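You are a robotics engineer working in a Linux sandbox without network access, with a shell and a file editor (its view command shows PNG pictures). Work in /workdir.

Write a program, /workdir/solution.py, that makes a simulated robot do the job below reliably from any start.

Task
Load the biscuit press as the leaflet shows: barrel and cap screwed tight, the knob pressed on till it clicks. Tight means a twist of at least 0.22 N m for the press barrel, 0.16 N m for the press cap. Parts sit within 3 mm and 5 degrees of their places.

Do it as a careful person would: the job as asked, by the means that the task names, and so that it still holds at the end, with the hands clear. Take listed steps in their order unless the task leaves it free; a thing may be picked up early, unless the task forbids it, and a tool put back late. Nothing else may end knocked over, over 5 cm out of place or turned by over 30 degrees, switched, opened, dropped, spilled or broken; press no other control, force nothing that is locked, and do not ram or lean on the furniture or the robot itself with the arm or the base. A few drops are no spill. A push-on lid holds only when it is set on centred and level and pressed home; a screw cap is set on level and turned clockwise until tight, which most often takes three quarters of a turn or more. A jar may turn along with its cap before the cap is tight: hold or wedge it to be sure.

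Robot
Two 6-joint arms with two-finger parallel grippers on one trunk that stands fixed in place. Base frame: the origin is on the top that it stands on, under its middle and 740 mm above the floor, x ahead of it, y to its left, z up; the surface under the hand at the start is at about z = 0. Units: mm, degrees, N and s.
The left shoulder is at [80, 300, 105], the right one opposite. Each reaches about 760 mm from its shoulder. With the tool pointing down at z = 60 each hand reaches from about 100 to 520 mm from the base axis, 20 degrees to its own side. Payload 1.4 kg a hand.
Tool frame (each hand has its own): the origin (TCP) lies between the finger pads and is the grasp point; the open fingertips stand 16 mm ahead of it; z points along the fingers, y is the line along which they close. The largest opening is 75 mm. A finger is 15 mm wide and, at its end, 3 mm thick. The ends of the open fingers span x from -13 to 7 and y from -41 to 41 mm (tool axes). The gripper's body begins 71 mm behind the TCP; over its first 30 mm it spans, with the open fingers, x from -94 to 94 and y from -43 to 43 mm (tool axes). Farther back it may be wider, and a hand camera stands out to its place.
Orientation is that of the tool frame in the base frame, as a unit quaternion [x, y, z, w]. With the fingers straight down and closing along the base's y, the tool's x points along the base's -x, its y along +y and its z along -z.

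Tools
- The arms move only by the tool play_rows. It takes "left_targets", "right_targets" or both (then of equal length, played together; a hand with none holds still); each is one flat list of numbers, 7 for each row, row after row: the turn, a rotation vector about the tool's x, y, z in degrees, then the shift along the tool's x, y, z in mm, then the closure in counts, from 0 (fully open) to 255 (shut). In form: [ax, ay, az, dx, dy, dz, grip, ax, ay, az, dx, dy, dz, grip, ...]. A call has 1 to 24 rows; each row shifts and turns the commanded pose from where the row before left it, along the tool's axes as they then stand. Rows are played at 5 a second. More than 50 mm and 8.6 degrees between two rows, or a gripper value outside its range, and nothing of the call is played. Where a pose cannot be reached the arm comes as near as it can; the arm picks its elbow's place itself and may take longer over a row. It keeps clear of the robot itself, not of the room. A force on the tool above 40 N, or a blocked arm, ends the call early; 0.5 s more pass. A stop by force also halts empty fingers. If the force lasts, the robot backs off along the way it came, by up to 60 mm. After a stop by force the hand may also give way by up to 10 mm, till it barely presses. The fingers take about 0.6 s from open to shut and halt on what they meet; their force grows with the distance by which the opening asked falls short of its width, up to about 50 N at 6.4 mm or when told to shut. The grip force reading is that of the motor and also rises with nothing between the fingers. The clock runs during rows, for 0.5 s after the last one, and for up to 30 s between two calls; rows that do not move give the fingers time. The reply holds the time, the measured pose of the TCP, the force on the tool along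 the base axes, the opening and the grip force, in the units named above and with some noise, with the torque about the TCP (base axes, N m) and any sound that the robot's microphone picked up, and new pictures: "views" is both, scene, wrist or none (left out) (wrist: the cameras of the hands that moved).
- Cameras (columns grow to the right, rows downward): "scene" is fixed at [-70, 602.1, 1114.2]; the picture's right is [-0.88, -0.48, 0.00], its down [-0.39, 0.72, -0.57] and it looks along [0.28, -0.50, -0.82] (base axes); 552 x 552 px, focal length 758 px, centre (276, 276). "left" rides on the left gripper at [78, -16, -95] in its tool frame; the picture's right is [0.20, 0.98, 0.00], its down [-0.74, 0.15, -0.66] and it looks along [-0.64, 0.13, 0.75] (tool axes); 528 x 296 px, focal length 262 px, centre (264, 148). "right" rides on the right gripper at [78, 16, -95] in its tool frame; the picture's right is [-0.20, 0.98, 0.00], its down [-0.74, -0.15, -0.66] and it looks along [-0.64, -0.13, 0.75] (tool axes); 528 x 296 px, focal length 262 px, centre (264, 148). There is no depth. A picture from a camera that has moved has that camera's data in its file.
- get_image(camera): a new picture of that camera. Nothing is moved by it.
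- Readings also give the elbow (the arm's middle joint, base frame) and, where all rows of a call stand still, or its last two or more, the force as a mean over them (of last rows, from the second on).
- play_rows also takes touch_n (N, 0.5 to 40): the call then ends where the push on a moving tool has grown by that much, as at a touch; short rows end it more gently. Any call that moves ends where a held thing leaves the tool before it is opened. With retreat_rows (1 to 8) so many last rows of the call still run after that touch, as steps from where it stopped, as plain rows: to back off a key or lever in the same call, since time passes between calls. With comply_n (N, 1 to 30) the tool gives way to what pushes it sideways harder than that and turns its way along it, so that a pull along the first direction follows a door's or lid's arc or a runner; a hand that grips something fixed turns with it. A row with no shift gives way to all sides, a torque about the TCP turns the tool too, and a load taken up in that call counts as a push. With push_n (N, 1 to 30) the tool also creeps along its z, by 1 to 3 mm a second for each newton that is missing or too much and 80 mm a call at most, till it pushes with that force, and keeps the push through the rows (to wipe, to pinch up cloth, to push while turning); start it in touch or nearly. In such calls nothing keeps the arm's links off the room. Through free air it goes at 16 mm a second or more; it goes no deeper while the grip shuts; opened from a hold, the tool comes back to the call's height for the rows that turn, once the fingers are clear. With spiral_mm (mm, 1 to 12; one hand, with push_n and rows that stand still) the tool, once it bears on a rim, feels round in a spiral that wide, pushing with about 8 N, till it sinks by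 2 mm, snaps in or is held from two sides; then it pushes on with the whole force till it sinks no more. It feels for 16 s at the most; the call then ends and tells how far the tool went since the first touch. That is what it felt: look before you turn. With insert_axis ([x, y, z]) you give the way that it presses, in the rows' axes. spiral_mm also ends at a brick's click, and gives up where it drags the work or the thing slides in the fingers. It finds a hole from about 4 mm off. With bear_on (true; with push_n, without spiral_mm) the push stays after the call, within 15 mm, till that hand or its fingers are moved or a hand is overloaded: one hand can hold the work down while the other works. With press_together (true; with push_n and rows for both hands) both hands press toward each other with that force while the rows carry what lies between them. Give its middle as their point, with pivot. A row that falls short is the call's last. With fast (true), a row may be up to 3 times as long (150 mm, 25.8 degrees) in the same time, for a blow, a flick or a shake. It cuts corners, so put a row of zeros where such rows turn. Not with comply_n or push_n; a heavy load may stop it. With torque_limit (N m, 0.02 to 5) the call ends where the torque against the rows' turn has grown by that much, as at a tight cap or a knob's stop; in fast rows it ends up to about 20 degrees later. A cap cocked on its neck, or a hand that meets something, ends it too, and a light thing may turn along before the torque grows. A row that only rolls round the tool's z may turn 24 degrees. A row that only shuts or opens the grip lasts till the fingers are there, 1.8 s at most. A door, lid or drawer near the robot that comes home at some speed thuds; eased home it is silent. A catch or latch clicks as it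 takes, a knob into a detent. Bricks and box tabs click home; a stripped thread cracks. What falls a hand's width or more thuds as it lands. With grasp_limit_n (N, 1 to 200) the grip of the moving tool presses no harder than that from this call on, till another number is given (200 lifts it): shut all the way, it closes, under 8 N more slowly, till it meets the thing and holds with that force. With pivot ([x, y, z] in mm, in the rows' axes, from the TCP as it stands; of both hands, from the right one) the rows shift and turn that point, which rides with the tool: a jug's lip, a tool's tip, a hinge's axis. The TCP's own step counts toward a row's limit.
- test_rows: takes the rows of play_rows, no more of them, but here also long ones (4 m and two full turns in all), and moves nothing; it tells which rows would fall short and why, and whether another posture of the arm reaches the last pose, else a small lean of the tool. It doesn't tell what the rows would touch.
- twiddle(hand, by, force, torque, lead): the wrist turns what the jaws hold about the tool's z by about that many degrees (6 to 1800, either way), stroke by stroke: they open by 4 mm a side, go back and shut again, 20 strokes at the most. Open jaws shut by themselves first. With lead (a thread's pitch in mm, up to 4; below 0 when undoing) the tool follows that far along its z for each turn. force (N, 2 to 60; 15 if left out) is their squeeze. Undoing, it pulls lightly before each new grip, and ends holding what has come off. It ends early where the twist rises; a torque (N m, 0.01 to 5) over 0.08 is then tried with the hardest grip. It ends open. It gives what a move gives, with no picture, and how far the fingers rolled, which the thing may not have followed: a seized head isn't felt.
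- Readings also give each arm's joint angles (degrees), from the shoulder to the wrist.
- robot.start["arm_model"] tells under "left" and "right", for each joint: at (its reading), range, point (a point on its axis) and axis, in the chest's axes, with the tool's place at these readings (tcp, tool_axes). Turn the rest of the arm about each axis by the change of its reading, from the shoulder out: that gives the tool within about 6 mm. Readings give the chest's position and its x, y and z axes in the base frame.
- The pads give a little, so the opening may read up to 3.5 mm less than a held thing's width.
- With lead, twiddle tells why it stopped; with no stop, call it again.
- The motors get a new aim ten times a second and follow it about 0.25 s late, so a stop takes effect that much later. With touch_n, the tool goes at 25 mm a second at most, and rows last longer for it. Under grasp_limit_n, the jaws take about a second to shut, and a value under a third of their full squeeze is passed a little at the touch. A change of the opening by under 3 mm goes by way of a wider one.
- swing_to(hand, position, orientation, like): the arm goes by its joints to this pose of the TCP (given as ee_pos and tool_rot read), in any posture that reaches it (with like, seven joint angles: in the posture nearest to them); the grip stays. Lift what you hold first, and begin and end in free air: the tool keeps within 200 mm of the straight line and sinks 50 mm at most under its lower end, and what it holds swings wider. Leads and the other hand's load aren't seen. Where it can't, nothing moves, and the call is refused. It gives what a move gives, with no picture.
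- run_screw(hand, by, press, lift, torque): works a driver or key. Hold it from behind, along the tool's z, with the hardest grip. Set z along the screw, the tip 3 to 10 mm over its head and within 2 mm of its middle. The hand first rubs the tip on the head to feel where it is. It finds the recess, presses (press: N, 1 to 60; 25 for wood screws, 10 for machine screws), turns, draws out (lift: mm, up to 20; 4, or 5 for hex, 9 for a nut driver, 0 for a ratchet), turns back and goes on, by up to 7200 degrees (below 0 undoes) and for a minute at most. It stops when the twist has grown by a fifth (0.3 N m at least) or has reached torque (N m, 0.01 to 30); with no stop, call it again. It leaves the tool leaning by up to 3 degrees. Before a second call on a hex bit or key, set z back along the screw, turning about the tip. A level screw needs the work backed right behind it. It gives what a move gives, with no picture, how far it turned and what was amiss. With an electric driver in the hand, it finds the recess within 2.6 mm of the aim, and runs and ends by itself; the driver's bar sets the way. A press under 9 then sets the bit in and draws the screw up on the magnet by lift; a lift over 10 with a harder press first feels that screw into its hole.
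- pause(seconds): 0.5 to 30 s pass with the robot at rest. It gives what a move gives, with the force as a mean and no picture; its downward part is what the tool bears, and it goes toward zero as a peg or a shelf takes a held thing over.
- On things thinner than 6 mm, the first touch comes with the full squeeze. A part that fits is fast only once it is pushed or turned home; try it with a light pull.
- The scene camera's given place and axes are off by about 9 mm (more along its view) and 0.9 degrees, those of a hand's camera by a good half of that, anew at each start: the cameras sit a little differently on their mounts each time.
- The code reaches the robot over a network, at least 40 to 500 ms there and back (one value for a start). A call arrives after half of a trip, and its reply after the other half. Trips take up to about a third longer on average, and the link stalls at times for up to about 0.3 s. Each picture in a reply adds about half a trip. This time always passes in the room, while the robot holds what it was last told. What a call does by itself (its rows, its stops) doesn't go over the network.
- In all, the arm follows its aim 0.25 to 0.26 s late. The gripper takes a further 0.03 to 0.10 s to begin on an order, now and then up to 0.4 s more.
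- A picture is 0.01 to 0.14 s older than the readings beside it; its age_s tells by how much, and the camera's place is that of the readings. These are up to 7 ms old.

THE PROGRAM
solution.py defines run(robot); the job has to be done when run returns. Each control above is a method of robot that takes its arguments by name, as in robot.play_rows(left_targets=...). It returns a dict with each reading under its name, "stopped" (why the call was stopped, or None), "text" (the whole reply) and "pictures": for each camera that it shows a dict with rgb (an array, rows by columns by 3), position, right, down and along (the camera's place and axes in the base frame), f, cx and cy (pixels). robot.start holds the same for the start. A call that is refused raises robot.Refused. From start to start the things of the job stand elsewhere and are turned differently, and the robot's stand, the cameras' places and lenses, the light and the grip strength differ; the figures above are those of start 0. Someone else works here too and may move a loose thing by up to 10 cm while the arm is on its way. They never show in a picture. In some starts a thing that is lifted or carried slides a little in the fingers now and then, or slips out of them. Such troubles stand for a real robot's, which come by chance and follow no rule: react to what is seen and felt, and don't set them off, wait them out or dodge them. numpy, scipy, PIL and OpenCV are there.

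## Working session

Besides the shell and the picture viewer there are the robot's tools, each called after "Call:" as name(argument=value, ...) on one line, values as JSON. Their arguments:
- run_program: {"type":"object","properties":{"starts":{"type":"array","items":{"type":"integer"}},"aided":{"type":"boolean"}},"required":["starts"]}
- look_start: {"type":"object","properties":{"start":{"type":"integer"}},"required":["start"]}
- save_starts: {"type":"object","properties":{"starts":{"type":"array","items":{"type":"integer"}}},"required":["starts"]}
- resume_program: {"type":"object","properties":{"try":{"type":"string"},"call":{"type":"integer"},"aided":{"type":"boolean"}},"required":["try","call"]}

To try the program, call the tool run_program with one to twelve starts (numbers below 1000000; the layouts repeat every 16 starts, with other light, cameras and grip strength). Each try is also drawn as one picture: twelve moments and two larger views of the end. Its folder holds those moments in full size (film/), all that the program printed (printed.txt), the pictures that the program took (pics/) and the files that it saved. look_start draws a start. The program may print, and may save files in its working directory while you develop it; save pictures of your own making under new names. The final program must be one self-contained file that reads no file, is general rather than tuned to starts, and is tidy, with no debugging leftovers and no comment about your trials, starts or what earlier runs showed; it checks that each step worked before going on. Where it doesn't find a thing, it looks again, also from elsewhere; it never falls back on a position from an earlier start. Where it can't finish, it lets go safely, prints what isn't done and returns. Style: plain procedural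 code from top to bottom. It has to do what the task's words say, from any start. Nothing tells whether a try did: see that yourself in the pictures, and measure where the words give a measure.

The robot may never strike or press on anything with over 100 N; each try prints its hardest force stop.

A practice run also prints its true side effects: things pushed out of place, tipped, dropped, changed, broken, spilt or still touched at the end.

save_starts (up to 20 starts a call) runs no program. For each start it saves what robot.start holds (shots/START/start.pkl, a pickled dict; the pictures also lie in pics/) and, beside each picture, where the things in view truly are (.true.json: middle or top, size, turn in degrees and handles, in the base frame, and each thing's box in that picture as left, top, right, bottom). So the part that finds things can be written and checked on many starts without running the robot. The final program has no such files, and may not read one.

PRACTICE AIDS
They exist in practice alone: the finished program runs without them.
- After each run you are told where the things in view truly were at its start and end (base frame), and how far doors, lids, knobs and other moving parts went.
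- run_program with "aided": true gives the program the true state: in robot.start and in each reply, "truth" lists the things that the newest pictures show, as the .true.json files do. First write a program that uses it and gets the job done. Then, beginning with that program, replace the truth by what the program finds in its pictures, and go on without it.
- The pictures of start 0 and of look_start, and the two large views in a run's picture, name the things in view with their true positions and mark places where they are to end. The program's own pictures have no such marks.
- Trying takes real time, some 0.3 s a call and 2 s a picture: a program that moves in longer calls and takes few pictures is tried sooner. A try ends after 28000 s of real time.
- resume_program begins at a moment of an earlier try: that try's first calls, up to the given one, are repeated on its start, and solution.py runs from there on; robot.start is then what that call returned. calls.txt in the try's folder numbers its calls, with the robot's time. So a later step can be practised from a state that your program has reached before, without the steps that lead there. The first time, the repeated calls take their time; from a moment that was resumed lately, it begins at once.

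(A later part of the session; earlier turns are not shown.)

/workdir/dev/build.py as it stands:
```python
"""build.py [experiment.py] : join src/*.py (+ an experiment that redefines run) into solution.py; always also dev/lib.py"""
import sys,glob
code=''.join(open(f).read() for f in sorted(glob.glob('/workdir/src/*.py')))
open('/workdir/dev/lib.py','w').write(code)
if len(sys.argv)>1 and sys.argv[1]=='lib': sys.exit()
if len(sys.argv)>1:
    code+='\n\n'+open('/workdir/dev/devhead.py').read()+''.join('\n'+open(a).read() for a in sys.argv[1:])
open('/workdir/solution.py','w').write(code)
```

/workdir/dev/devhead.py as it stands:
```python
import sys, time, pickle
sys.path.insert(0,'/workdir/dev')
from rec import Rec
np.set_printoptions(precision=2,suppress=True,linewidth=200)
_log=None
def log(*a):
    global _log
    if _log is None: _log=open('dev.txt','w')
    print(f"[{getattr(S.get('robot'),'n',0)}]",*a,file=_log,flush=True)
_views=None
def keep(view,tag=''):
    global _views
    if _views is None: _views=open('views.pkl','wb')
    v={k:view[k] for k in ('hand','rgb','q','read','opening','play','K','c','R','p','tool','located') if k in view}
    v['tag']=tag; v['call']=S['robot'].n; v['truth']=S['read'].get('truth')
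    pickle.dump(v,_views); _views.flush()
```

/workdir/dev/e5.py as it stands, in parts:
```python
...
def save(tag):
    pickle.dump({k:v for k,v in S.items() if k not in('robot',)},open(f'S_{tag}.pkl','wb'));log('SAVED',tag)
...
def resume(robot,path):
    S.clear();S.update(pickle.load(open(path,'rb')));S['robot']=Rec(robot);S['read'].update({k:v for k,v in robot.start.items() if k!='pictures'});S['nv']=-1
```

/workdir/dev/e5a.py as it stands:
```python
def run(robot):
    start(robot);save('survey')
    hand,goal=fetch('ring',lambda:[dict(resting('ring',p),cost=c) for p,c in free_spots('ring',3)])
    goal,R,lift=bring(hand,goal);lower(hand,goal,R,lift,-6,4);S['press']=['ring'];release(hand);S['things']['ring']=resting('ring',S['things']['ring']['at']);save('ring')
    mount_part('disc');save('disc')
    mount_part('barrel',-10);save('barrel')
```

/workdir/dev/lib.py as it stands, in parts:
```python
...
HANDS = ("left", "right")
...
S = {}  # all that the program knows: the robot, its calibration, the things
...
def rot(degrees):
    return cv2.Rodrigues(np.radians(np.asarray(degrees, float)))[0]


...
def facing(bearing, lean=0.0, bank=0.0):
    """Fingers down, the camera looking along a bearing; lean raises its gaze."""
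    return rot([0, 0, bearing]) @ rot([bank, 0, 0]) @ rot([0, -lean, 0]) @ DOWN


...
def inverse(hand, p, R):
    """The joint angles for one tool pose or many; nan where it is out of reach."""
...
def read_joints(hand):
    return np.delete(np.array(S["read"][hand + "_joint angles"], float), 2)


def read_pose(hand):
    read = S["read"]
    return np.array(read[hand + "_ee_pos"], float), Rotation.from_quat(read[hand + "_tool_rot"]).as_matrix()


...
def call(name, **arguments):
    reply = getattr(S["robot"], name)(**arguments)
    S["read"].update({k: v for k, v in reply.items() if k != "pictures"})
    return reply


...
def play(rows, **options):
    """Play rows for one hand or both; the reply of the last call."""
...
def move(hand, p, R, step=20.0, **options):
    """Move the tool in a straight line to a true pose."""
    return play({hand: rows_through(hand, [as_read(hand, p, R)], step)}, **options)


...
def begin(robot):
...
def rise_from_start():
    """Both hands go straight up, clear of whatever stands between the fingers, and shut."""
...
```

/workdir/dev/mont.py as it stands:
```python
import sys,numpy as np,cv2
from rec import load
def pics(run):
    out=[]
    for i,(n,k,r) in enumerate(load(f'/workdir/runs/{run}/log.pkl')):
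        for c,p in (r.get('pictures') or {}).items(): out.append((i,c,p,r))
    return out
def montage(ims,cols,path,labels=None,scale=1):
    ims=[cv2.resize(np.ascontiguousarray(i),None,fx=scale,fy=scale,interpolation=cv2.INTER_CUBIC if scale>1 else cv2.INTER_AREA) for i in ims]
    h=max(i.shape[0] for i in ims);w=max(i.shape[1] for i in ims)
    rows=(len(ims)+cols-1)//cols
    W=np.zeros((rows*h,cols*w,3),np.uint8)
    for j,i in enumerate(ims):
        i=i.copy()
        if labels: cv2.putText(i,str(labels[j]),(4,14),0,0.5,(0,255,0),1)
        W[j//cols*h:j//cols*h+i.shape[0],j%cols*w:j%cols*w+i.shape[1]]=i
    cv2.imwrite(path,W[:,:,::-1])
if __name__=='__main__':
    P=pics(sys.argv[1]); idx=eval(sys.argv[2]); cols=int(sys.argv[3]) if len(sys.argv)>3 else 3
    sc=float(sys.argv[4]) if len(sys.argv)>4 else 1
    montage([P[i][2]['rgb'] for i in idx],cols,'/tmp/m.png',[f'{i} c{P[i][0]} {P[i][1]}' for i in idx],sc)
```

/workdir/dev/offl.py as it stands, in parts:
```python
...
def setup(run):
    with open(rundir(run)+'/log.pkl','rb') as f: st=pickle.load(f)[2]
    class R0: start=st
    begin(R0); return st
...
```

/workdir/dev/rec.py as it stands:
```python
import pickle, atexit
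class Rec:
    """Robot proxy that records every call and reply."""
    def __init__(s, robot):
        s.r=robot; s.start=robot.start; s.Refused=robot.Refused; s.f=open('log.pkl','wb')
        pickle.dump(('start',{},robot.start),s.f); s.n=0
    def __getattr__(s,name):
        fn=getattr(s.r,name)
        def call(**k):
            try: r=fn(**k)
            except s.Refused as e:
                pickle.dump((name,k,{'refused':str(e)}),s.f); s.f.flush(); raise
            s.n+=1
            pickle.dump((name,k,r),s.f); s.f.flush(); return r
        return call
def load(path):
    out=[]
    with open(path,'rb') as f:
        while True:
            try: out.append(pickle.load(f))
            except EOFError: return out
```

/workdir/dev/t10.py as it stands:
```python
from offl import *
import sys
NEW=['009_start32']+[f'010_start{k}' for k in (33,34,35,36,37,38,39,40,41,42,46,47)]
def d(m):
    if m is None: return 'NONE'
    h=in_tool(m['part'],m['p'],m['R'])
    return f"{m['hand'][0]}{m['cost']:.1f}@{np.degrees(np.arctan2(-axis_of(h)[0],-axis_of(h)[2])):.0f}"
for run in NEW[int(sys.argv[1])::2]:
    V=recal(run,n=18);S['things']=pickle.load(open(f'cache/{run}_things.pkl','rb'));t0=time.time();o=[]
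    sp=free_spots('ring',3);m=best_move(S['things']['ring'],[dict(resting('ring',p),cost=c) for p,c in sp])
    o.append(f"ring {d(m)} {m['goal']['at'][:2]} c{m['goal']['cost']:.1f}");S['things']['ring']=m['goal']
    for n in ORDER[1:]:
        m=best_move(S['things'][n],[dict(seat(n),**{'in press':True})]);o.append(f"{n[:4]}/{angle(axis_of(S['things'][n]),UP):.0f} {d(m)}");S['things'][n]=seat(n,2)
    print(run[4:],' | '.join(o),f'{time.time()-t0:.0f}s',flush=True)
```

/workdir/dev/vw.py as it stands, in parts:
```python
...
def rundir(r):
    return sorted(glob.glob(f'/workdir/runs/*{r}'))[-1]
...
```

```bash
cd /workdir
cut -c1-230 runs/011_start33/dev.txt | sed -n '9,75p'
```

```text
[30] SAVED survey
[32] inspect view 16 loc 120 ring [ 220.76 -108.57    0.68] ax [-0. -0.  1.] fit 0.62 d [-0.25 -0.33  0.42]
[32] plan right 4.224171277957827 [156. -76.   0.]
[34] take view 17 loc 101 ring [ 214.35 -108.67    0.57] ax [-0. -0.  1.] fit 0.01 d [-6.41 -0.09 -0.11]
[35]  err [2.39 2.86 1.43] [ 0.26 -0.09  0.62]
[36] take view 18 loc 135 ring [ 214.3  -108.92    0.68] ax [-0.  0.  1.] fit 0.02 d [-0.08 -0.23  0.1 ]
[37]  err [-0.74 -1.31 -0.46] [ 0.02  0.02 -0.19]
[40] grasp view 19 loc 128 ring [ 214.13 -114.88    0.73] ax [-0.  0.  1.] fit 0.01 d [-0.17 -5.94  0.06] err [ 0.38 -0.09 -0.86]
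[41] closed p [ 214.7  -108.89   30.81] F [-0.6  0.1 -0.2] T [ 0.03  0.03 -0.02] w 0.0 g 22.3   ["right joints allow a turn about the tool's z of: [140.0, -110.0]"]
[41] held ring [ 5.66 -0.06 30.08] ax [-0.  0. -1.] fit 0.01
[42] lifted p [ 214.24 -109.54   63.97] F [ 0.9  1.1 -0.1] T [0.01 0.01 0.02] w 0.0 g 22.1   ["right joints allow a turn about the tool's z of: [140.0, -110.0]"]
[43] lift view 20 ring [ 5.89  0.02 30.42] ax [-0.02  0.   -1.  ] fit 0.04
[43] place cost 0.8224766847111793
[45] hover view 21 loc 124 ring [ 5.83  0.11 30.18] ax [-0.01  0.   -1.  ] fit -0.05
[46]  err [0.81 0.03 1.02] [ 0.51 -0.33 -0.35]
[47] hover view 22 loc 121 ring [ 6.24 -0.02 29.4 ] ax [-0.01  0.01 -1.  ] fit -0.06
[48]  err [-0.77  0.75 -0.21] [-0.14  0.18  0.31]
[51]  settled [-0.73 -1.08 -1.15] [-0.07  0.08  0.4 ]
[52] entry view 23 ring [155.05 -78.12  14.36] ax [0.01 0.04 1.  ] fit -0.02 goal [156. -76.   0.]
[53]  low 12 foot [ 0.11  0.34 12.66] p [158.18 -70.13  42.7 ] F [0.  2.1 0.5] T [-0.02  0.03 -0.04] w 0.0 g 22.6   ["right joints allow a turn about the tool's z of: [130.0, -120.0]"]
[54]  low 8 foot [-0.08  0.41  8.15] p [157.92 -70.34  38.24] F [ 1.2  0.5 -0.1] T [-0.01 -0.02 -0.04] w 0.0 g 22.0   ["right joints allow a turn about the tool's z of: [130.0, -120.0]"]
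[55]  low 4 foot [-0.02 -0.36  4.49] p [157.98 -71.11  34.59] F [0.3 0.4 0.2] T [ 0.    0.03 -0.02] w 0.0 g 22.3   ["right joints allow a turn about the tool's z of: [130.0, -120.0]"]
[56]  low 0 foot [1.28 0.2  1.  ] p [159.17 -70.78  31.14] F [-0.6  0.8  0.9] T [-0.03  0.01 -0.02] w 0.0 g 22.3   ["right joints allow a turn about the tool's z of: [130.0, -120.0]"]
[57]  low -4 foot [ 0.45 -1.34 -4.3 ] p [158.53 -72.1   25.8 ] F [-0.8 -0.2  0.4] T [-0.04 -0.01 -0.03] w 0.0 g 22.4   ["right joints allow a turn about the tool's z of: [130.0, -120.0]"]
[58]  low -6 foot [-0.28 -0.25 -6.24] p [157.8  -71.01  23.85] F [-0.1 -0.4  0.8] T [-0.01  0.03 -0.03] w 0.0 g 22.7   ["right joints allow a turn about the tool's z of: [130.0, -120.0]"]
[59] opened p [157.83 -71.1   22.83] F [-0.1  0.2  0.1] T [-0.03 -0.03  0.05] w 74.6 g 0.0   ["right joints allow a turn about the tool's z of: [130.0, -120.0]"]
[60] release view 24
[61] backed p [157.64 -73.64  65.89] F [ 0.   0.  -0.7] T [ 0.03 -0.04 -0.01] w 74.6 g 0.1   ["right joints allow a turn about the tool's z of: [130.0, -120.0]"]
[62] after view 25 press fit -0.02059501721226077 [158.72 -74.5   -6.24]
[62] SAVED ring
[65] inspect view 26 loc 135 disc [226.67 102.62  30.18] ax [-0. -0.  1.] fit 0.52 d [-0.2  0.4  0.6]
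[65] plan left 0.7057005849283836 [158.72 -74.5   34.  ]
[67] take view 27 loc 123 disc [226.61 102.59  30.2 ] ax [-0.01 -0.    1.  ] fit 0.50 d [-0.05 -0.03  0.02]
[68]  err [-0.49 -0.1   1.76] [-0.14 -0.13  0.06]
[69] take view 28 loc 115 disc [226.64 102.54  30.23] ax [-0.01  0.    1.  ] fit 0.50 d [ 0.02 -0.05  0.03]
[70]  err [ 0.11 -0.95  0.52] [-0.17 -0.17  0.11]
[73] grasp view 29 loc 140 disc [226.43 102.48  30.31] ax [-0.01  0.    1.  ] fit 0.50 d [-0.21 -0.06  0.07] err [-0.24 -0.64 -1.65]
[74] closed p [225.23 103.73  41.4 ] F [ 0.6 -0.7 -0.2] T [0.03 0.   0.02] w 49.5 g 9.3   ["left joints allow a turn about the tool's z of: [130.0, -120.0]"]
[74] held disc [ 0.22  0.   11.22] ax [-0.17 -0.   -0.99] fit 0.50
[75] lifted p [224.56 105.07  75.75] F [ 0.4 -0.2 -1.8] T [ 0.01 -0.02  0.  ] w 49.5 g 9.6   ["left joints allow a turn about the tool's z of: [130.0, -120.0]"]
[76] lift view 30 disc [-0.15  0.08 11.34] ax [-0.18 -0.   -0.98] fit 0.40
[76] place cost 0.7165459264520995
[78] hover view 31 loc 107 disc [-0.28  0.12 11.54] ax [-0.15 -0.   -0.99] fit 0.42
[78]   press fit 0.03 d [-2.77  3.19  0.  ]
[79]  err [-0.73  0.5   2.47] [-0.08 -0.08 -0.36]
[80] hover view 32 loc 116 disc [-0.48  0.2  12.09] ax [-0.14 -0.   -0.99] fit 0.42
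[80]   press fit -0.01 d [0.08 2.84 0.  ]
[81]  err [ 0.68 -0.53  0.24] [-0.07 -0.06  0.09]
[84]  settled [-0.98  0.15 -1.91] [ 0.18  0.45 -0.09]
[85] entry view 33 disc [153.7  -68.37  37.99] ax [ 0. -0.  1.] fit 0.44 goal [156.03 -68.47  34.  ]
[86]  low 1 foot [-1.48  0.68 35.51] p [153.89 -65.88  47.18] F [ 0.9 -0.1  0. ] T [0.01 0.01 0.03] w 49.5 g 8.5   ["left joints allow a turn about the tool's z of: [120.0, -120.0]"]
[87]  low 0 foot [ 0.26  0.81 35.54] p [155.63 -65.79  47.21] F [-1.4  1.5  0.2] T [ 0.02 -0.01  0.02] w 49.5 g 9.3   ["left joints allow a turn about the tool's z of: [120.0, -120.0]"]
[88] opened p [155.98 -66.53  46.41] F [0.1 0.4 0.3] T [-0.02  0.03  0.03] w 72.3 g 0.0   ["left joints allow a turn about the tool's z of: [120.0, -120.0]"]
[89] release view 34
[90] backed p [154.54 -60.45  86.75] F [-0.9  1.5 -0.7] T [ 0.01 -0.01 -0.02] w 72.3 g 0.0   ["left joints allow a turn about the tool's z of: [120.0, -120.0]"]
[91] after view 35 press fit 0.059058483736330984 [156.   -62.65   0.  ]
[91] SAVED disc
[94] inspect view 36 loc 130 barrel [ 315.58 -127.37    0.35] ax [-0.  0.  1.] fit 0.35 d [-0.63 -0.12  0.6 ]
[94] plan right 0.6699360050748688 [156.   -62.65  22.  ]
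[96] take view 37 loc 105 barrel [ 315.32 -127.23    0.62] ax [-0.  0.  1.] fit 0.34 d [-0.32  0.12  0.27]
[97]  err [ 0.34 -0.31 -1.08] [-0.11 -0.   -0.23]
[98] take view 38 loc 109 barrel [ 315.39 -127.09    0.43] ax [-0. -0.  1.] fit 0.31 d [-0.05  0.08 -0.19]
[99]  err [ 0.17 -1.2  -0.34] [-0.14 -0.28 -0.49]
[102] grasp view 39 loc 135 barrel [ 315.66 -126.84    0.28] ax [-0.  0.  1.] fit 0.28 d [ 0.49  0.3  -0.15] err [-0.22 -0.9  -1.69]
[103] closed p [ 314.36 -127.96   98.93] F [ 0.2 -0.4  0.3] T [0.   0.02 0.01] w 51.2 g 27.7   ["right joints allow a turn about the tool's z of: [110.0, -130.0]"]
[103] held barrel [32.11 -0.04 93.29] ax [-0.34  0.   -0.94] fit 0.28
[104] lifted p [ 314.56 -128.66  132.28] F [-0.2  0.  -1. ] T [ 0.01 -0.02 -0.03] w 51.2 g 28.5   ["right joints allow a turn about the tool's z of: [110.0, -130.0]"]
```

```bash
cd /workdir/dev; cat vw.py; python3 vw.py 011_start33 "[0,1,10,11,13,14,17,20,21,23,24,26]" 3 0.9; cut -c1-170 ../runs/011_start33/dev.txt | sed -n '76,100p'
```

```text
import sys,glob,numpy as np,cv2
from rec import load
from mont import montage
def rundir(r):
    return sorted(glob.glob(f'/workdir/runs/*{r}'))[-1]
def views(run): return load(rundir(run)+'/views.pkl')
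def gam(im,g=0.7): return (255*(im/255.)**g).astype(np.uint8)
if __name__=='__main__':
    V=views(sys.argv[1])
    if len(sys.argv)==2:
        print(' '.join(f"{i}:{v['hand'][0]}:{v['tag']}" for i,v in enumerate(V)));sys.exit()
    idx=[i%len(V) for i in eval(sys.argv[2])]; cols=int(sys.argv[3]) if len(sys.argv)>3 else 3
    sc=float(sys.argv[4]) if len(sys.argv)>4 else 1
    montage([gam(V[i]['rgb']) for i in idx],cols,'/tmp/m.png',[f"{i} c{V[i]['call']} {V[i]['hand'][0]} {V[i]['tag']}" for i in idx],sc)
[105] lift view 40 barrel [33.04  0.1  93.41] ax [-0.35 -0.   -0.94] fit 0.27
[105] place cost 0.3449818650617246
[107] hover view 41 loc 122 barrel [32.88  0.13 93.76] ax [-0.34 -0.   -0.94] fit 0.38
[107]   press fit 0.05 d [3.55 5.61 0.  ]
[108]  err [-0.35 -0.22  0.45] [-0.37 -0.14 -0.04]
[109] hover view 42 loc 115 barrel [32.84  0.16 93.83] ax [-0.34 -0.   -0.94] fit 0.38
[109]   press fit 0.07 d [3.22 4.93 0.  ]
[110]  err [0.3  0.14 0.31] [0.05 0.09 0.05]
[110]  settled [0.3  0.14 0.31] [0.05 0.09 0.05]
[111] entry view 43 barrel [162.82 -52.81  36.25] ax [0. 0. 1.] fit 0.38 goal [162.77 -52.11  22.  ]
[112]  low 9 foot [ 0.22 -0.51 30.69] p [162.48 -53.55 130.05] F [-1.1 -0.4 -0.8] T [-0.03 -0.02 -0.01] w 51.2 g 28.5   ["right joints allow a turn about the tool's z of:
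[113]  low 4 foot [ 0.57 -0.13 24.7 ] p [162.75 -53.43 124.05] F [ 0.3  0.4 -0.2] T [-0.05 -0.02 -0.02] w 51.2 g 29.3   ["right joints allow a turn about the tool's z of:
[114]  low -1 foot [-0.06  0.11 23.5 ] p [161.81 -53.13 122.85] F [-0.4  0.2 -0.4] T [-0.03  0.01  0.  ] w 51.2 g 28.8   ["right joints allow a turn about the tool's z of
[115]  low -6 foot [ 0.05  1.46 16.5 ] p [161.77 -51.88 115.84] F [0.  0.2 0.1] T [0.   0.01 0.02] w 51.2 g 28.3   ["right joints allow a turn about the tool's z of: [120
[116]  low -10 foot [-0.06 -1.27  9.5 ] p [162.04 -54.35 108.86] F [ 0.2  1.3 -0.8] T [-0.04 -0.07 -0.01] w 51.2 g 28.8   ["right joints allow a turn about the tool's z o
[117] opened p [161.62 -53.66 108.86] F [-0.3  0.7  0. ] T [ 0.02 -0.01 -0.03] w 74.2 g 0.1   ["right joints allow a turn about the tool's z of: [120.0, -130.0]"]
[118] release view 44
[119] backed p [154.78 -70.07 149.7 ] F [ 0.4 -1.  -1.2] T [ 0.03 -0.02  0.01] w 74.2 g 0.0   ["right joints allow a turn about the tool's z of: [120.0, -130.0]"]
[120] after view 45 press fit 0.11870991999426693 [166.36 -46.31   0.  ]
[120] SAVED barrel
```

View /tmp/m.png

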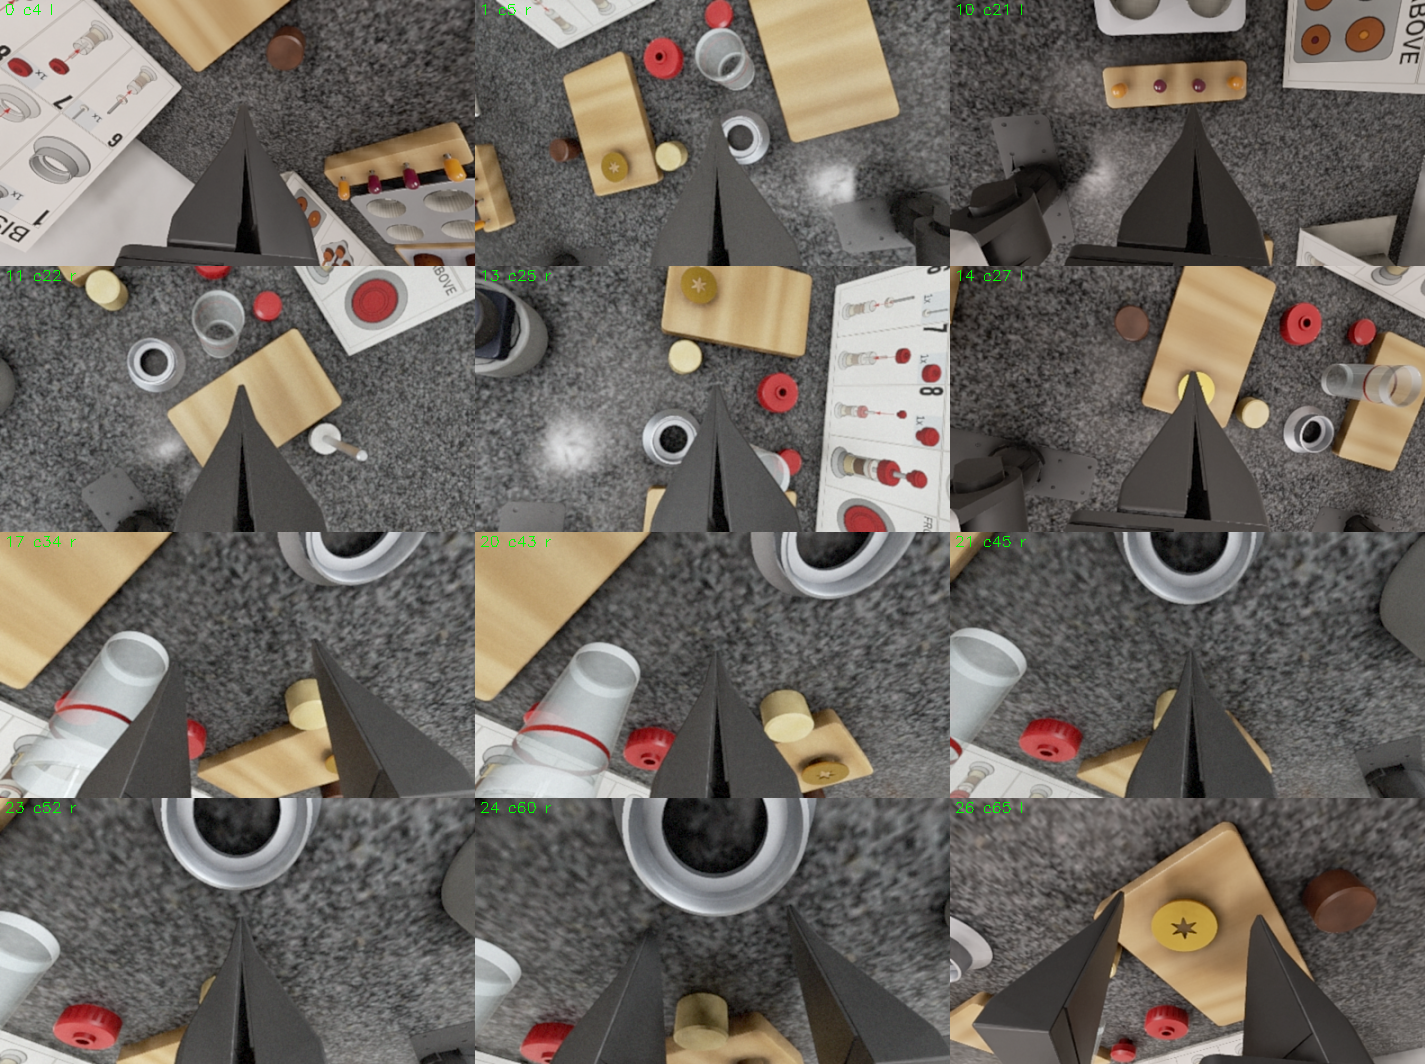

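```bash
cd /workdir/dev; cat > t11.py <<'E'
from offl import *
import sys
L=load(rundir(sys.argv[1])+'/log.pkl');st=setup(sys.argv[1])
for hand in HANDS:
    S['read']=dict(st);p,R=read_pose(hand);qprev=read_joints(hand);rows=[];qc0=inverse(hand,p,R)
    for i,(n,k,r) in enumerate(L[1:],1):
        if n!='play_rows' or hand+'_targets' not in k: continue
        T=np.array(k[hand+'_targets']).reshape(-1,7);qs=[inverse(hand,p,R)]
        for t in T: p=p+R@t[3:6];R=R@rot(t[:3]);qs.append(inverse(hand,p,R))
        S['read']=r;qm=inverse(hand,*read_pose(hand));d=np.diff(qs,axis=0)
        last=d[np.abs(d).sum(1)>1e-6][-3:].sum(0) if (np.abs(d).sum(1)>1e-6).any() else np.zeros(6)
        rows.append(np.r_[i,qs[-1]-qm,last,qm-qprev,qm-read_joints(hand)]);qprev=qm
    rows=np.array(rows);np.save(f'/tmp/bk_{hand}.npy',rows)
    if hand=='right':
        for x in rows[10:48]: print(int(x[0]),x[1:7],x[7:13].round(1))
    print(np.abs(rows[:,19:]).max(0))
E
python3 t11.py 011_start33; python3 - <<'E'
import sys;sys.path.insert(0,'/workdir/dev')
from rec import load
L=load('/workdir/runs/011_start33/log.pkl');print(L[41][2]['text']);print(L[41][2].keys())
E
```

```text
[0.08 0.12 0.13 0.16 0.12 0.13]
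23 [ 0.18 -0.1  -0.01 -0.27  0.21  0.12] [13.5  2.3  0.3 -5.6 -0.4 -1.5]
26 [ 0.02 -0.18  0.48 -0.57  0.15 -0.17] [ -0.7   1.9  -4.9   5.8  11.5 -13.1]
29 [-0.09 -0.42  0.15 -0.2  -0.12 -0.21] [ -9.3  -3.3  -1.   -0.6  -0.5 -13.5]
30 [-0.06 -0.45  0.19 -0.22 -0.14 -0.29] [0. 0. 0. 0. 0. 0.]
31 [ 0.19  0.53 -0.08 -0.21 -0.24 -0.28] [13.2  4.7  3.9 -0.2 -0.5 -1.8]
33 [ 0.04  0.19 -0.18 -0.25  0.03 -0.43] [-0.7 11.9 -6.9 -5.  -0.4 -4.2]
35 [ 0.03 -0.2   0.66 -0.42  0.13  0.16] [ 0.5  0.3  5.6 -6.4  0.2  0.8]
37 [ 0.1   0.1   0.22 -0.26  0.15  0.05] [ 0.2  0.9  3.7 -4.4  0.2  0.6]
38 [ 0.22  0.34 -0.18 -0.1   0.18 -0.03] [ 0.1  0.3 -0.4  0.2  0.  -0.1]
39 [ 0.08  0.17 -0.15 -0.09  0.14 -0.19] [ 0.1  0.2 -0.4  0.2  0.  -0.1]
41 [ 0.1   0.18 -0.15 -0.06  0.24  0.09] [0. 0. 0. 0. 0. 0.]
42 [ 0.2  -0.25 -0.37  0.18  0.26  0.28] [ 0.  -2.6 -5.7  8.2  0.   0.1]
44 [ 0.24  0.03  0.01 -0.2   0.06  0.22] [10.3 -0.3  0.7 -1.7 -0.3  6. ]
46 [ 0.37  0.58 -0.28  0.17 -0.05  0.01] [ 0.1  1.4  0.6 -1.1 -0.3 -0. ]
48 [ 0.19  0.31 -0.04  0.02  0.07  0.14] [-0.2  1.5  0.9 -1.4 -0.4 -0.3]
49 [ 0.09  0.06  0.1  -0.05  0.18 -0.07] [-0.2 -0.3  0.2 -0.2  0.1  0.1]
50 [-0.07 -0.25  0.25 -0.08  0.3  -0.34] [-0.1 -0.3  0.1 -0.1  0.1 -0.2]
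51 [-0.15 -0.15 -0.16  0.13  0.35 -0.02] [-0.2 -0.3  0.1 -0.   0.1 -0.3]
53 [-0.26 -0.68  0.51 -0.49  0.2  -0.12] [-0.3 -1.5  1.9 -2.3 -0.1  0.2]
54 [-0.36 -0.65  0.53 -0.45  0.12 -0.21] [-0.1 -0.2  1.3 -1.5 -0.2 -0.1]
55 [-0.38 -0.46  0.45 -0.46  0.05 -0.23] [-0.1  0.3  0.6 -0.9 -0.1 -0.1]
56 [-0.23  0.07  0.18 -0.13 -0.05 -0.08] [-0.   0.5  0.5 -0.9 -0.1 -0. ]
57 [ 0.01  0.29 -0.14  0.01  0.04  0.16] [ 0.2  0.9  0.3 -0.6 -0.1  0.2]
58 [ 0.04  0.37 -0.29  0.12  0.12  0.19] [ 0.2  0.4 -0.  -0.3  0.1  0.3]
59 [ 0.05  0.06 -0.22  0.11  0.14  0.22] [0. 0. 0. 0. 0. 0.]
61 [ 0.21 -0.48 -0.4   0.21  0.17  0.01] [ 0.1 -2.7 -5.2  7.7  0.  -0. ]
63 [ 0.02  0.02 -0.18  0.39 -0.01  0.11] [-13.2  -5.4  -0.8   2.7   0.4   1. ]
93 [ 0.66  0.58 -0.45  0.04  0.07  0.02] [13.2  4.8  5.2 -2.7 -1.1 -3.2]
95 [-0.12  0.39 -0.09 -0.21  0.31  0.28] [-0.2  0.7  0.4 -3.   1.2 12.4]
97 [-0.12  0.3  -0.25 -0.03  0.15  0.09] [-1.3  1.8  4.3 -6.2  0.2  0.1]
99 [-0.11  0.54 -0.6   0.22 -0.28 -0.26] [-0.1  1.4  2.2 -3.7 -0.3 -0.4]
100 [-0.    0.21 -0.6   0.16 -0.08 -0.29] [ 0.   0.2 -0.3  0.2 -0.4 -0.3]
101 [-0.06 -0.05 -0.59  0.13  0.08 -0.11] [ 0.1 -0.3  0.  -0.1  0.2 -0. ]
103 [-0.08  0.11 -0.49  0.22  0.05 -0.24] [0. 0. 0. 0. 0. 0.]
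104 [ 0.21 -0.22 -0.53  0.19  0.23 -0.05] [ 0.1 -0.4 -7.6  8.   0.1  0. ]
106 [ 0.17  0.05 -0.11 -0.14  0.18 -0.13] [ 6.6 -0.4  3.3  0.7 -0.5 -5.1]
108 [-0.08 -0.14  0.19 -0.53 -0.18 -0.31] [-0.2  1.5  0.4 -1.7 -0.3 -0.3]
110 [ 0.05 -0.16  0.26 -0.56 -0.03 -0.17] [-0.6  1.   1.1 -2.4 -0.4 -0.3]
[0.12 0.15 0.18 0.11 0.12 0.12]
time_s: 95.9
left_ee_pos: [253.4, 351.5, 271.4]
left_tool_rot: [-0.12, 0.933, 0.049, 0.336]
left_wrist_force: [0.2, -1.2, -0.2]
left_mean force: [-0.09, -0.33, -0.56]
left_ft_torque: [0.02, 0.01, -0.03]
left_width: 0.0
left_gripper_force: 43.6
left_joint angles: [-14.2, -31.7, 0.0, 97.7, 74.4, 90.8, 0.1]
left_elbow: [-54.8, 271.1, 329.9]
right_ee_pos: [214.9, -111.3, 31.4]
right_tool_rot: [-0.536, 0.844, 0.018, -0.018]
right_wrist_force: [-0.6, 0.1, -0.2]
right_mean force: [0.03, -0.17, -0.14]
right_ft_torque: [0.03, 0.03, -0.02]
right_width: 0.0
right_gripper_force: 22.3
right_joint angles: [51.3, 8.4, 0.0, 117.5, 55.3, 87.5, -13.6]
right_elbow: [97.0, -254.1, 366.0]
right joints allow a turn about the tool's z of: [140.0, -110.0]
chest position: [0.2, 0.0, 105.0]
chest axes: [[1.0, 0.0, 0.0], [0.0, 1.0, 0.0], [0.0, 0.0, 1.0]]
dict_keys(['stopped', 'text', 'time_s', 'left_ee_pos', 'left_tool_rot', 'left_wrist_force', 'left_mean force', 'left_ft_torque', 'left_width', 'left_gripper_force', 'left_joint angles', 'left_elbow', 'right_ee_pos', 'right_tool_rot', 'right_wrist_force', 'right_mean force', 'right_ft_torque', 'right_width', 'right_gripper_force', 'right_joint angles', 'right_elbow', "right joints allow a turn about the tool's z of", 'chest position', 'chest axes', 'truth', 'pictures'])
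```

```bash
cd /workdir/dev; cat > e6.py <<'E'
def run(robot):
    begin(Rec(robot));rise_from_start();hand='right'
    R=facing(60,20);move(hand,np.array([230,-120,200.]),R)
    for d in [(0,0,0),(0,0,-8),(0,0,-8),(1,0,0),(1,0,0),(1,0,0),(-1,0,0),(-1,0,0),(-1,0,0),(0,1,0),(0,1,0),(0,-1,0),(0,-1,0),(0,0,-4),(0,0,-4),(0,0,-4),(0,0,1),(0,0,1),(0,0,10),(5,0,0),(-5,0,0),(0,5,0),(0,-5,0)]:
        p0,R0=read_pose(hand);o=[]
        play({hand:[[0,0,0,*(R0.T@d),255.]]});o.append(read_pose(hand)[0]-p0)
        for t in (0.5,1,2): call('pause',seconds=t);o.append(read_pose(hand)[0]-p0)
        log(d,*[x.round(1) for x in o])
E
python3 build.py e6.py
```

```text
(no output)
```

Call:
run_program(starts=[33])

```text
start 33: the program ran to its end; ended at 143 s after 95 calls; force stops 0; side effects: none; picture: runs/012_start33/film.png
truly, at the start (base frame, mm): press foot ring middle [221.0, -108.0, 15.0], turned 98.0 degrees; star disc middle [231.0, 102.0, 31.0], turned -91.0 degrees; plain dough roll middle [224.0, 4.0, 15.0], turned -71.0 degrees; cocoa dough roll middle [288.0, 207.0, 15.0], turned -81.0 degrees; press plunger middle [366.0, -337.0, 53.0], turned -108.0 degrees; press barrel middle [316.0, -129.0, 55.0], turned -5.0 degrees; press cap middle [373.0, -27.0, 12.0], turned 8.0 degrees; plunger knob middle [396.0, -130.0, 13.0], turned 65.0 degrees; press parts board middle [305.0, -240.0, 9.0], turned -90.0 degrees; apple juice pipette middle [330.0, 430.0, 37.0], turned -90.0 degrees; grape juice pipette middle [286.0, 429.0, 37.0], turned -90.0 degrees; pipette rack middle [265.0, 430.0, 15.0], turned -90.0 degrees; grape juice pipette middle [242.0, 431.0, 37.0], turned -90.0 degrees; dough board middle [299.0, 101.0, 15.0],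 turned -91.0 degrees; apple juice pipette middle [198.0, 429.0, 37.0], turned -90.0 degrees; biscuit press leaflet middle [563.0, -44.0, 133.0], turned -90.0 degrees
truly, at the end (base frame, mm): press foot ring middle [221.0, -108.0, 15.0], turned 98.0 degrees; star disc middle [231.0, 102.0, 31.0], turned -91.0 degrees; plain dough roll middle [224.0, 4.0, 15.0], turned -71.0 degrees; cocoa dough roll middle [288.0, 207.0, 15.0], turned -81.0 degrees; press barrel middle [316.0, -129.0, 55.0], turned -5.0 degrees; press cap middle [373.0, -27.0, 12.0], turned 8.0 degrees; plunger knob middle [396.0, -130.0, 13.0], turned 65.0 degrees; apple juice pipette middle [330.0, 430.0, 37.0], turned -90.0 degrees; press parts board middle [305.0, -240.0, 9.0], turned -90.0 degrees; grape juice pipette middle [286.0, 429.0, 37.0], turned -90.0 degrees; grape juice pipette middle [242.0, 431.0, 37.0], turned -90.0 degrees; pipette rack middle [265.0, 430.0, 15.0], turned -90.0 degrees; apple juice pipette middle [198.0, 429.0, 37.0], turned -90.0 degrees; dough board middle [299.0, 101.0, 15.0], turned -91.0 degrees; biscuit press leaflet middle [563.0, -44.0, 133.0], turned -90.0 degrees; four cup tin middle [265.0, 575.0, 14.0], turned -90.0 degrees
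```

```bash
cd /workdir; cat runs/012_start33/dev.txt
```

```text
[7] (0, 0, 0) [ 0.  -0.1 -0.5] [ 0.  -0.1 -0.5] [ 0.  -0.1 -0.5] [ 0.   0.  -0.5]
[11] (0, 0, -8) [-1.   0.7 -9.6] [-1.   0.7 -9.6] [-1.   0.7 -9.7] [-1.1  0.7 -9.7]
[15] (0, 0, -8) [ 1.1  0.5 -7.5] [ 1.1  0.5 -7.5] [ 1.1  0.5 -7.5] [ 1.1  0.5 -7.5]
[19] (1, 0, 0) [ 0.3  0.7 -0.2] [ 0.1  0.8 -0.2] [ 0.1  0.8 -0.2] [ 0.1  0.8 -0.3]
[23] (1, 0, 0) [ 0.3 -0.2  0. ] [ 0.2 -0.2  0. ] [ 0.2 -0.2  0. ] [ 0.3 -0.2  0. ]
[27] (1, 0, 0) [ 0.3 -0.1 -0.1] [ 0.3 -0.1 -0.1] [ 0.3 -0.1 -0.1] [ 0.3 -0.1  0. ]
[31] (-1, 0, 0) [ 0.4 -0.4 -0.8] [ 0.4 -0.3 -0.8] [ 0.4 -0.4 -0.8] [ 0.4 -0.4 -0.9]
[35] (-1, 0, 0) [-1.2  0.1  0.3] [-1.2  0.1  0.3] [-1.2  0.1  0.3] [-1.2  0.   0.2]
[39] (-1, 0, 0) [-1.  -0.2 -0.3] [-1.  -0.2 -0.3] [-1.  -0.2 -0.4] [-1.1 -0.2 -0.4]
[43] (0, 1, 0) [0.2 0.3 0.1] [0.2 0.3 0. ] [0.2 0.3 0. ] [0.2 0.3 0. ]
[47] (0, 1, 0) [0.  0.1 0. ] [0.  0.1 0. ] [0.  0.1 0. ] [0.  0.2 0. ]
[51] (0, -1, 0) [0. 0. 0.] [0. 0. 0.] [0. 0. 0.] [-0.1  0.   0. ]
[55] (0, -1, 0) [ 0.1 -0.2  0. ] [ 0.1 -0.1  0. ] [ 0.  -0.1  0. ] [ 0.  -0.1 -0.1]
[59] (0, 0, -4) [-1.  -0.3 -3.5] [-1.1 -0.3 -3.5] [-1.1 -0.3 -3.5] [-1.1 -0.3 -3.5]
[63] (0, 0, -4) [ 0.  -0.1 -4.6] [-0.1 -0.1 -4.7] [-0.1 -0.1 -4.7] [-0.1 -0.1 -4.7]
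[67] (0, 0, -4) [-0.3  0.7 -3.6] [-0.3  0.6 -3.6] [-0.3  0.6 -3.6] [-0.4  0.6 -3.6]
[71] (0, 0, 1) [ 0.2 -0.1  0. ] [ 0.2 -0.1  0. ] [ 0.2 -0.1  0. ] [ 0.2 -0.1  0. ]
[75] (0, 0, 1) [0.3 0.3 0.7] [0.3 0.3 0.7] [0.3 0.4 0.7] [0.4 0.4 0.8]
[79] (0, 0, 10) [ 0.  -0.9 11.2] [ 0.1 -0.9 11.2] [ 0.1 -0.8 11.3] [ 0.1 -0.8 11.3]
[83] (5, 0, 0) [ 4.5 -0.8 -0.7] [ 4.8 -0.4 -0.3] [ 4.8 -0.4 -0.2] [ 4.9 -0.4 -0.2]
[87] (-5, 0, 0) [-1.8  0.2  0. ] [-1.8  0.2  0. ] [-1.8  0.2  0. ] [-1.9  0.2 -0.1]
[91] (0, 5, 0) [-2.8  3.2 -0.9] [-2.8  3.2 -0.8] [-2.8  3.3 -0.8] [-2.8  3.3 -0.8]
[95] (0, -5, 0) [ 0.8 -1.1  0.6] [ 0.6 -1.2  0.4] [ 0.6 -1.2  0.4] [ 0.6 -1.2  0.4]
```

```bash
cd /workdir/dev; cat > t12.py <<'E'
from offl import *
import sys
L=load(rundir(sys.argv[1])+'/log.pkl');st=setup(sys.argv[1]);hand='right'
S['read']=dict(st);p,R=read_pose(hand);A=[];B=[]
for i,(n,k,r) in enumerate(L[1:],1):
    if n!='play_rows' or hand+'_targets' not in k: continue
    for t in np.array(k[hand+'_targets']).reshape(-1,7): p=p+R@t[3:6];R=R@rot(t[:3])
    S['read']=r;A.append(inverse(hand,p,R));B.append(inverse(hand,*read_pose(hand)))
A=np.array(A)[3:];B=np.array(B)[3:]
for a,b,da,db in zip(A[1:],B[1:],np.diff(A,axis=0),np.diff(B,axis=0)): print(' | '.join(f'{x:5.2f} {y:5.2f} {z:5.2f}' for x,y,z in zip(da[:5],db[:5],(a-b)[:5])))
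E
python3 t12.py 012_start33
```

```text
 0.00  0.30  0.34 | -0.51 -0.11 -0.45 |  2.30  2.28  0.65 | -1.79 -1.59 -0.71 |  0.00  0.03 -0.05
 0.00 -0.08  0.42 | -0.44 -0.21 -0.67 |  2.22  1.95  0.92 | -1.79 -1.74 -0.76 |  0.00 -0.03 -0.02
-0.17  0.10  0.15 |  0.15 -0.08 -0.44 | -0.12  0.14  0.65 | -0.02 -0.31 -0.46 | -0.06  0.11 -0.19
-0.17 -0.03  0.01 |  0.15 -0.00 -0.29 | -0.12  0.03  0.50 | -0.01 -0.02 -0.46 | -0.06 -0.01 -0.23
-0.17 -0.10 -0.05 |  0.16  0.24 -0.37 | -0.13 -0.20  0.58 | -0.02  0.21 -0.68 | -0.06 -0.11 -0.18
 0.17 -0.11  0.23 | -0.16 -0.13 -0.39 |  0.13  0.29  0.42 |  0.01 -0.25 -0.41 |  0.06 -0.01 -0.12
 0.17  0.23  0.17 | -0.15 -0.17 -0.38 |  0.12  0.09  0.46 |  0.02  0.06 -0.46 |  0.06  0.05 -0.11
 0.17  0.04  0.31 | -0.15 -0.24 -0.29 |  0.12  0.29  0.28 |  0.02 -0.08 -0.36 |  0.06 -0.10  0.05
 0.17  0.04  0.43 |  0.14  0.07 -0.21 | -0.11 -0.05  0.23 | -0.05 -0.00 -0.40 |  0.06  0.00  0.10
 0.17  0.02  0.59 |  0.15  0.01 -0.07 | -0.11  0.02  0.10 | -0.05 -0.03 -0.42 |  0.06  0.01  0.16
-0.17  0.02  0.40 | -0.15  0.01 -0.23 |  0.11 -0.01  0.22 |  0.05 -0.00 -0.37 | -0.06  0.01  0.09
-0.17 -0.04  0.27 | -0.15 -0.04 -0.34 |  0.11  0.03  0.30 |  0.05 -0.00 -0.32 | -0.06  0.00  0.04
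 0.00  0.13  0.14 | -0.20 -0.28 -0.26 |  1.09  1.05  0.35 | -0.89 -0.67 -0.54 |  0.00  0.01  0.02
-0.00 -0.00  0.14 | -0.19 -0.25 -0.19 |  1.08  1.27  0.15 | -0.89 -1.02 -0.41 | -0.00 -0.00  0.02
-0.00  0.19 -0.05 | -0.17 -0.12 -0.24 |  1.06  0.96  0.26 | -0.89 -0.85 -0.45 | -0.00  0.06 -0.04
-0.00 -0.05  0.00 |  0.04 -0.01 -0.18 | -0.26  0.01 -0.02 |  0.22  0.01 -0.24 | -0.00 -0.02 -0.02
 0.00  0.02 -0.02 |  0.04  0.02 -0.16 | -0.27 -0.16 -0.12 |  0.22  0.03 -0.05 |  0.00  0.04 -0.06
-0.00 -0.17  0.15 |  0.48  0.12  0.20 | -2.70 -2.67 -0.16 |  2.23  2.21 -0.03 | -0.00 -0.07  0.01
-0.84 -0.86  0.17 |  0.77  0.81  0.17 | -0.62 -0.54 -0.23 | -0.08  0.06 -0.17 | -0.28 -0.24 -0.03
 0.84  0.30  0.71 | -0.77 -0.33 -0.28 |  0.62  0.19  0.20 |  0.08 -0.13  0.04 |  0.28  0.05  0.20
 0.85  0.90  0.65 |  0.73  0.23  0.22 | -0.57  0.01 -0.38 | -0.23 -0.04 -0.16 |  0.28  0.07  0.41
-0.84 -0.30  0.11 | -0.73 -0.09 -0.42 |  0.57 -0.08  0.27 |  0.23  0.07  0.00 | -0.28 -0.03  0.16
```

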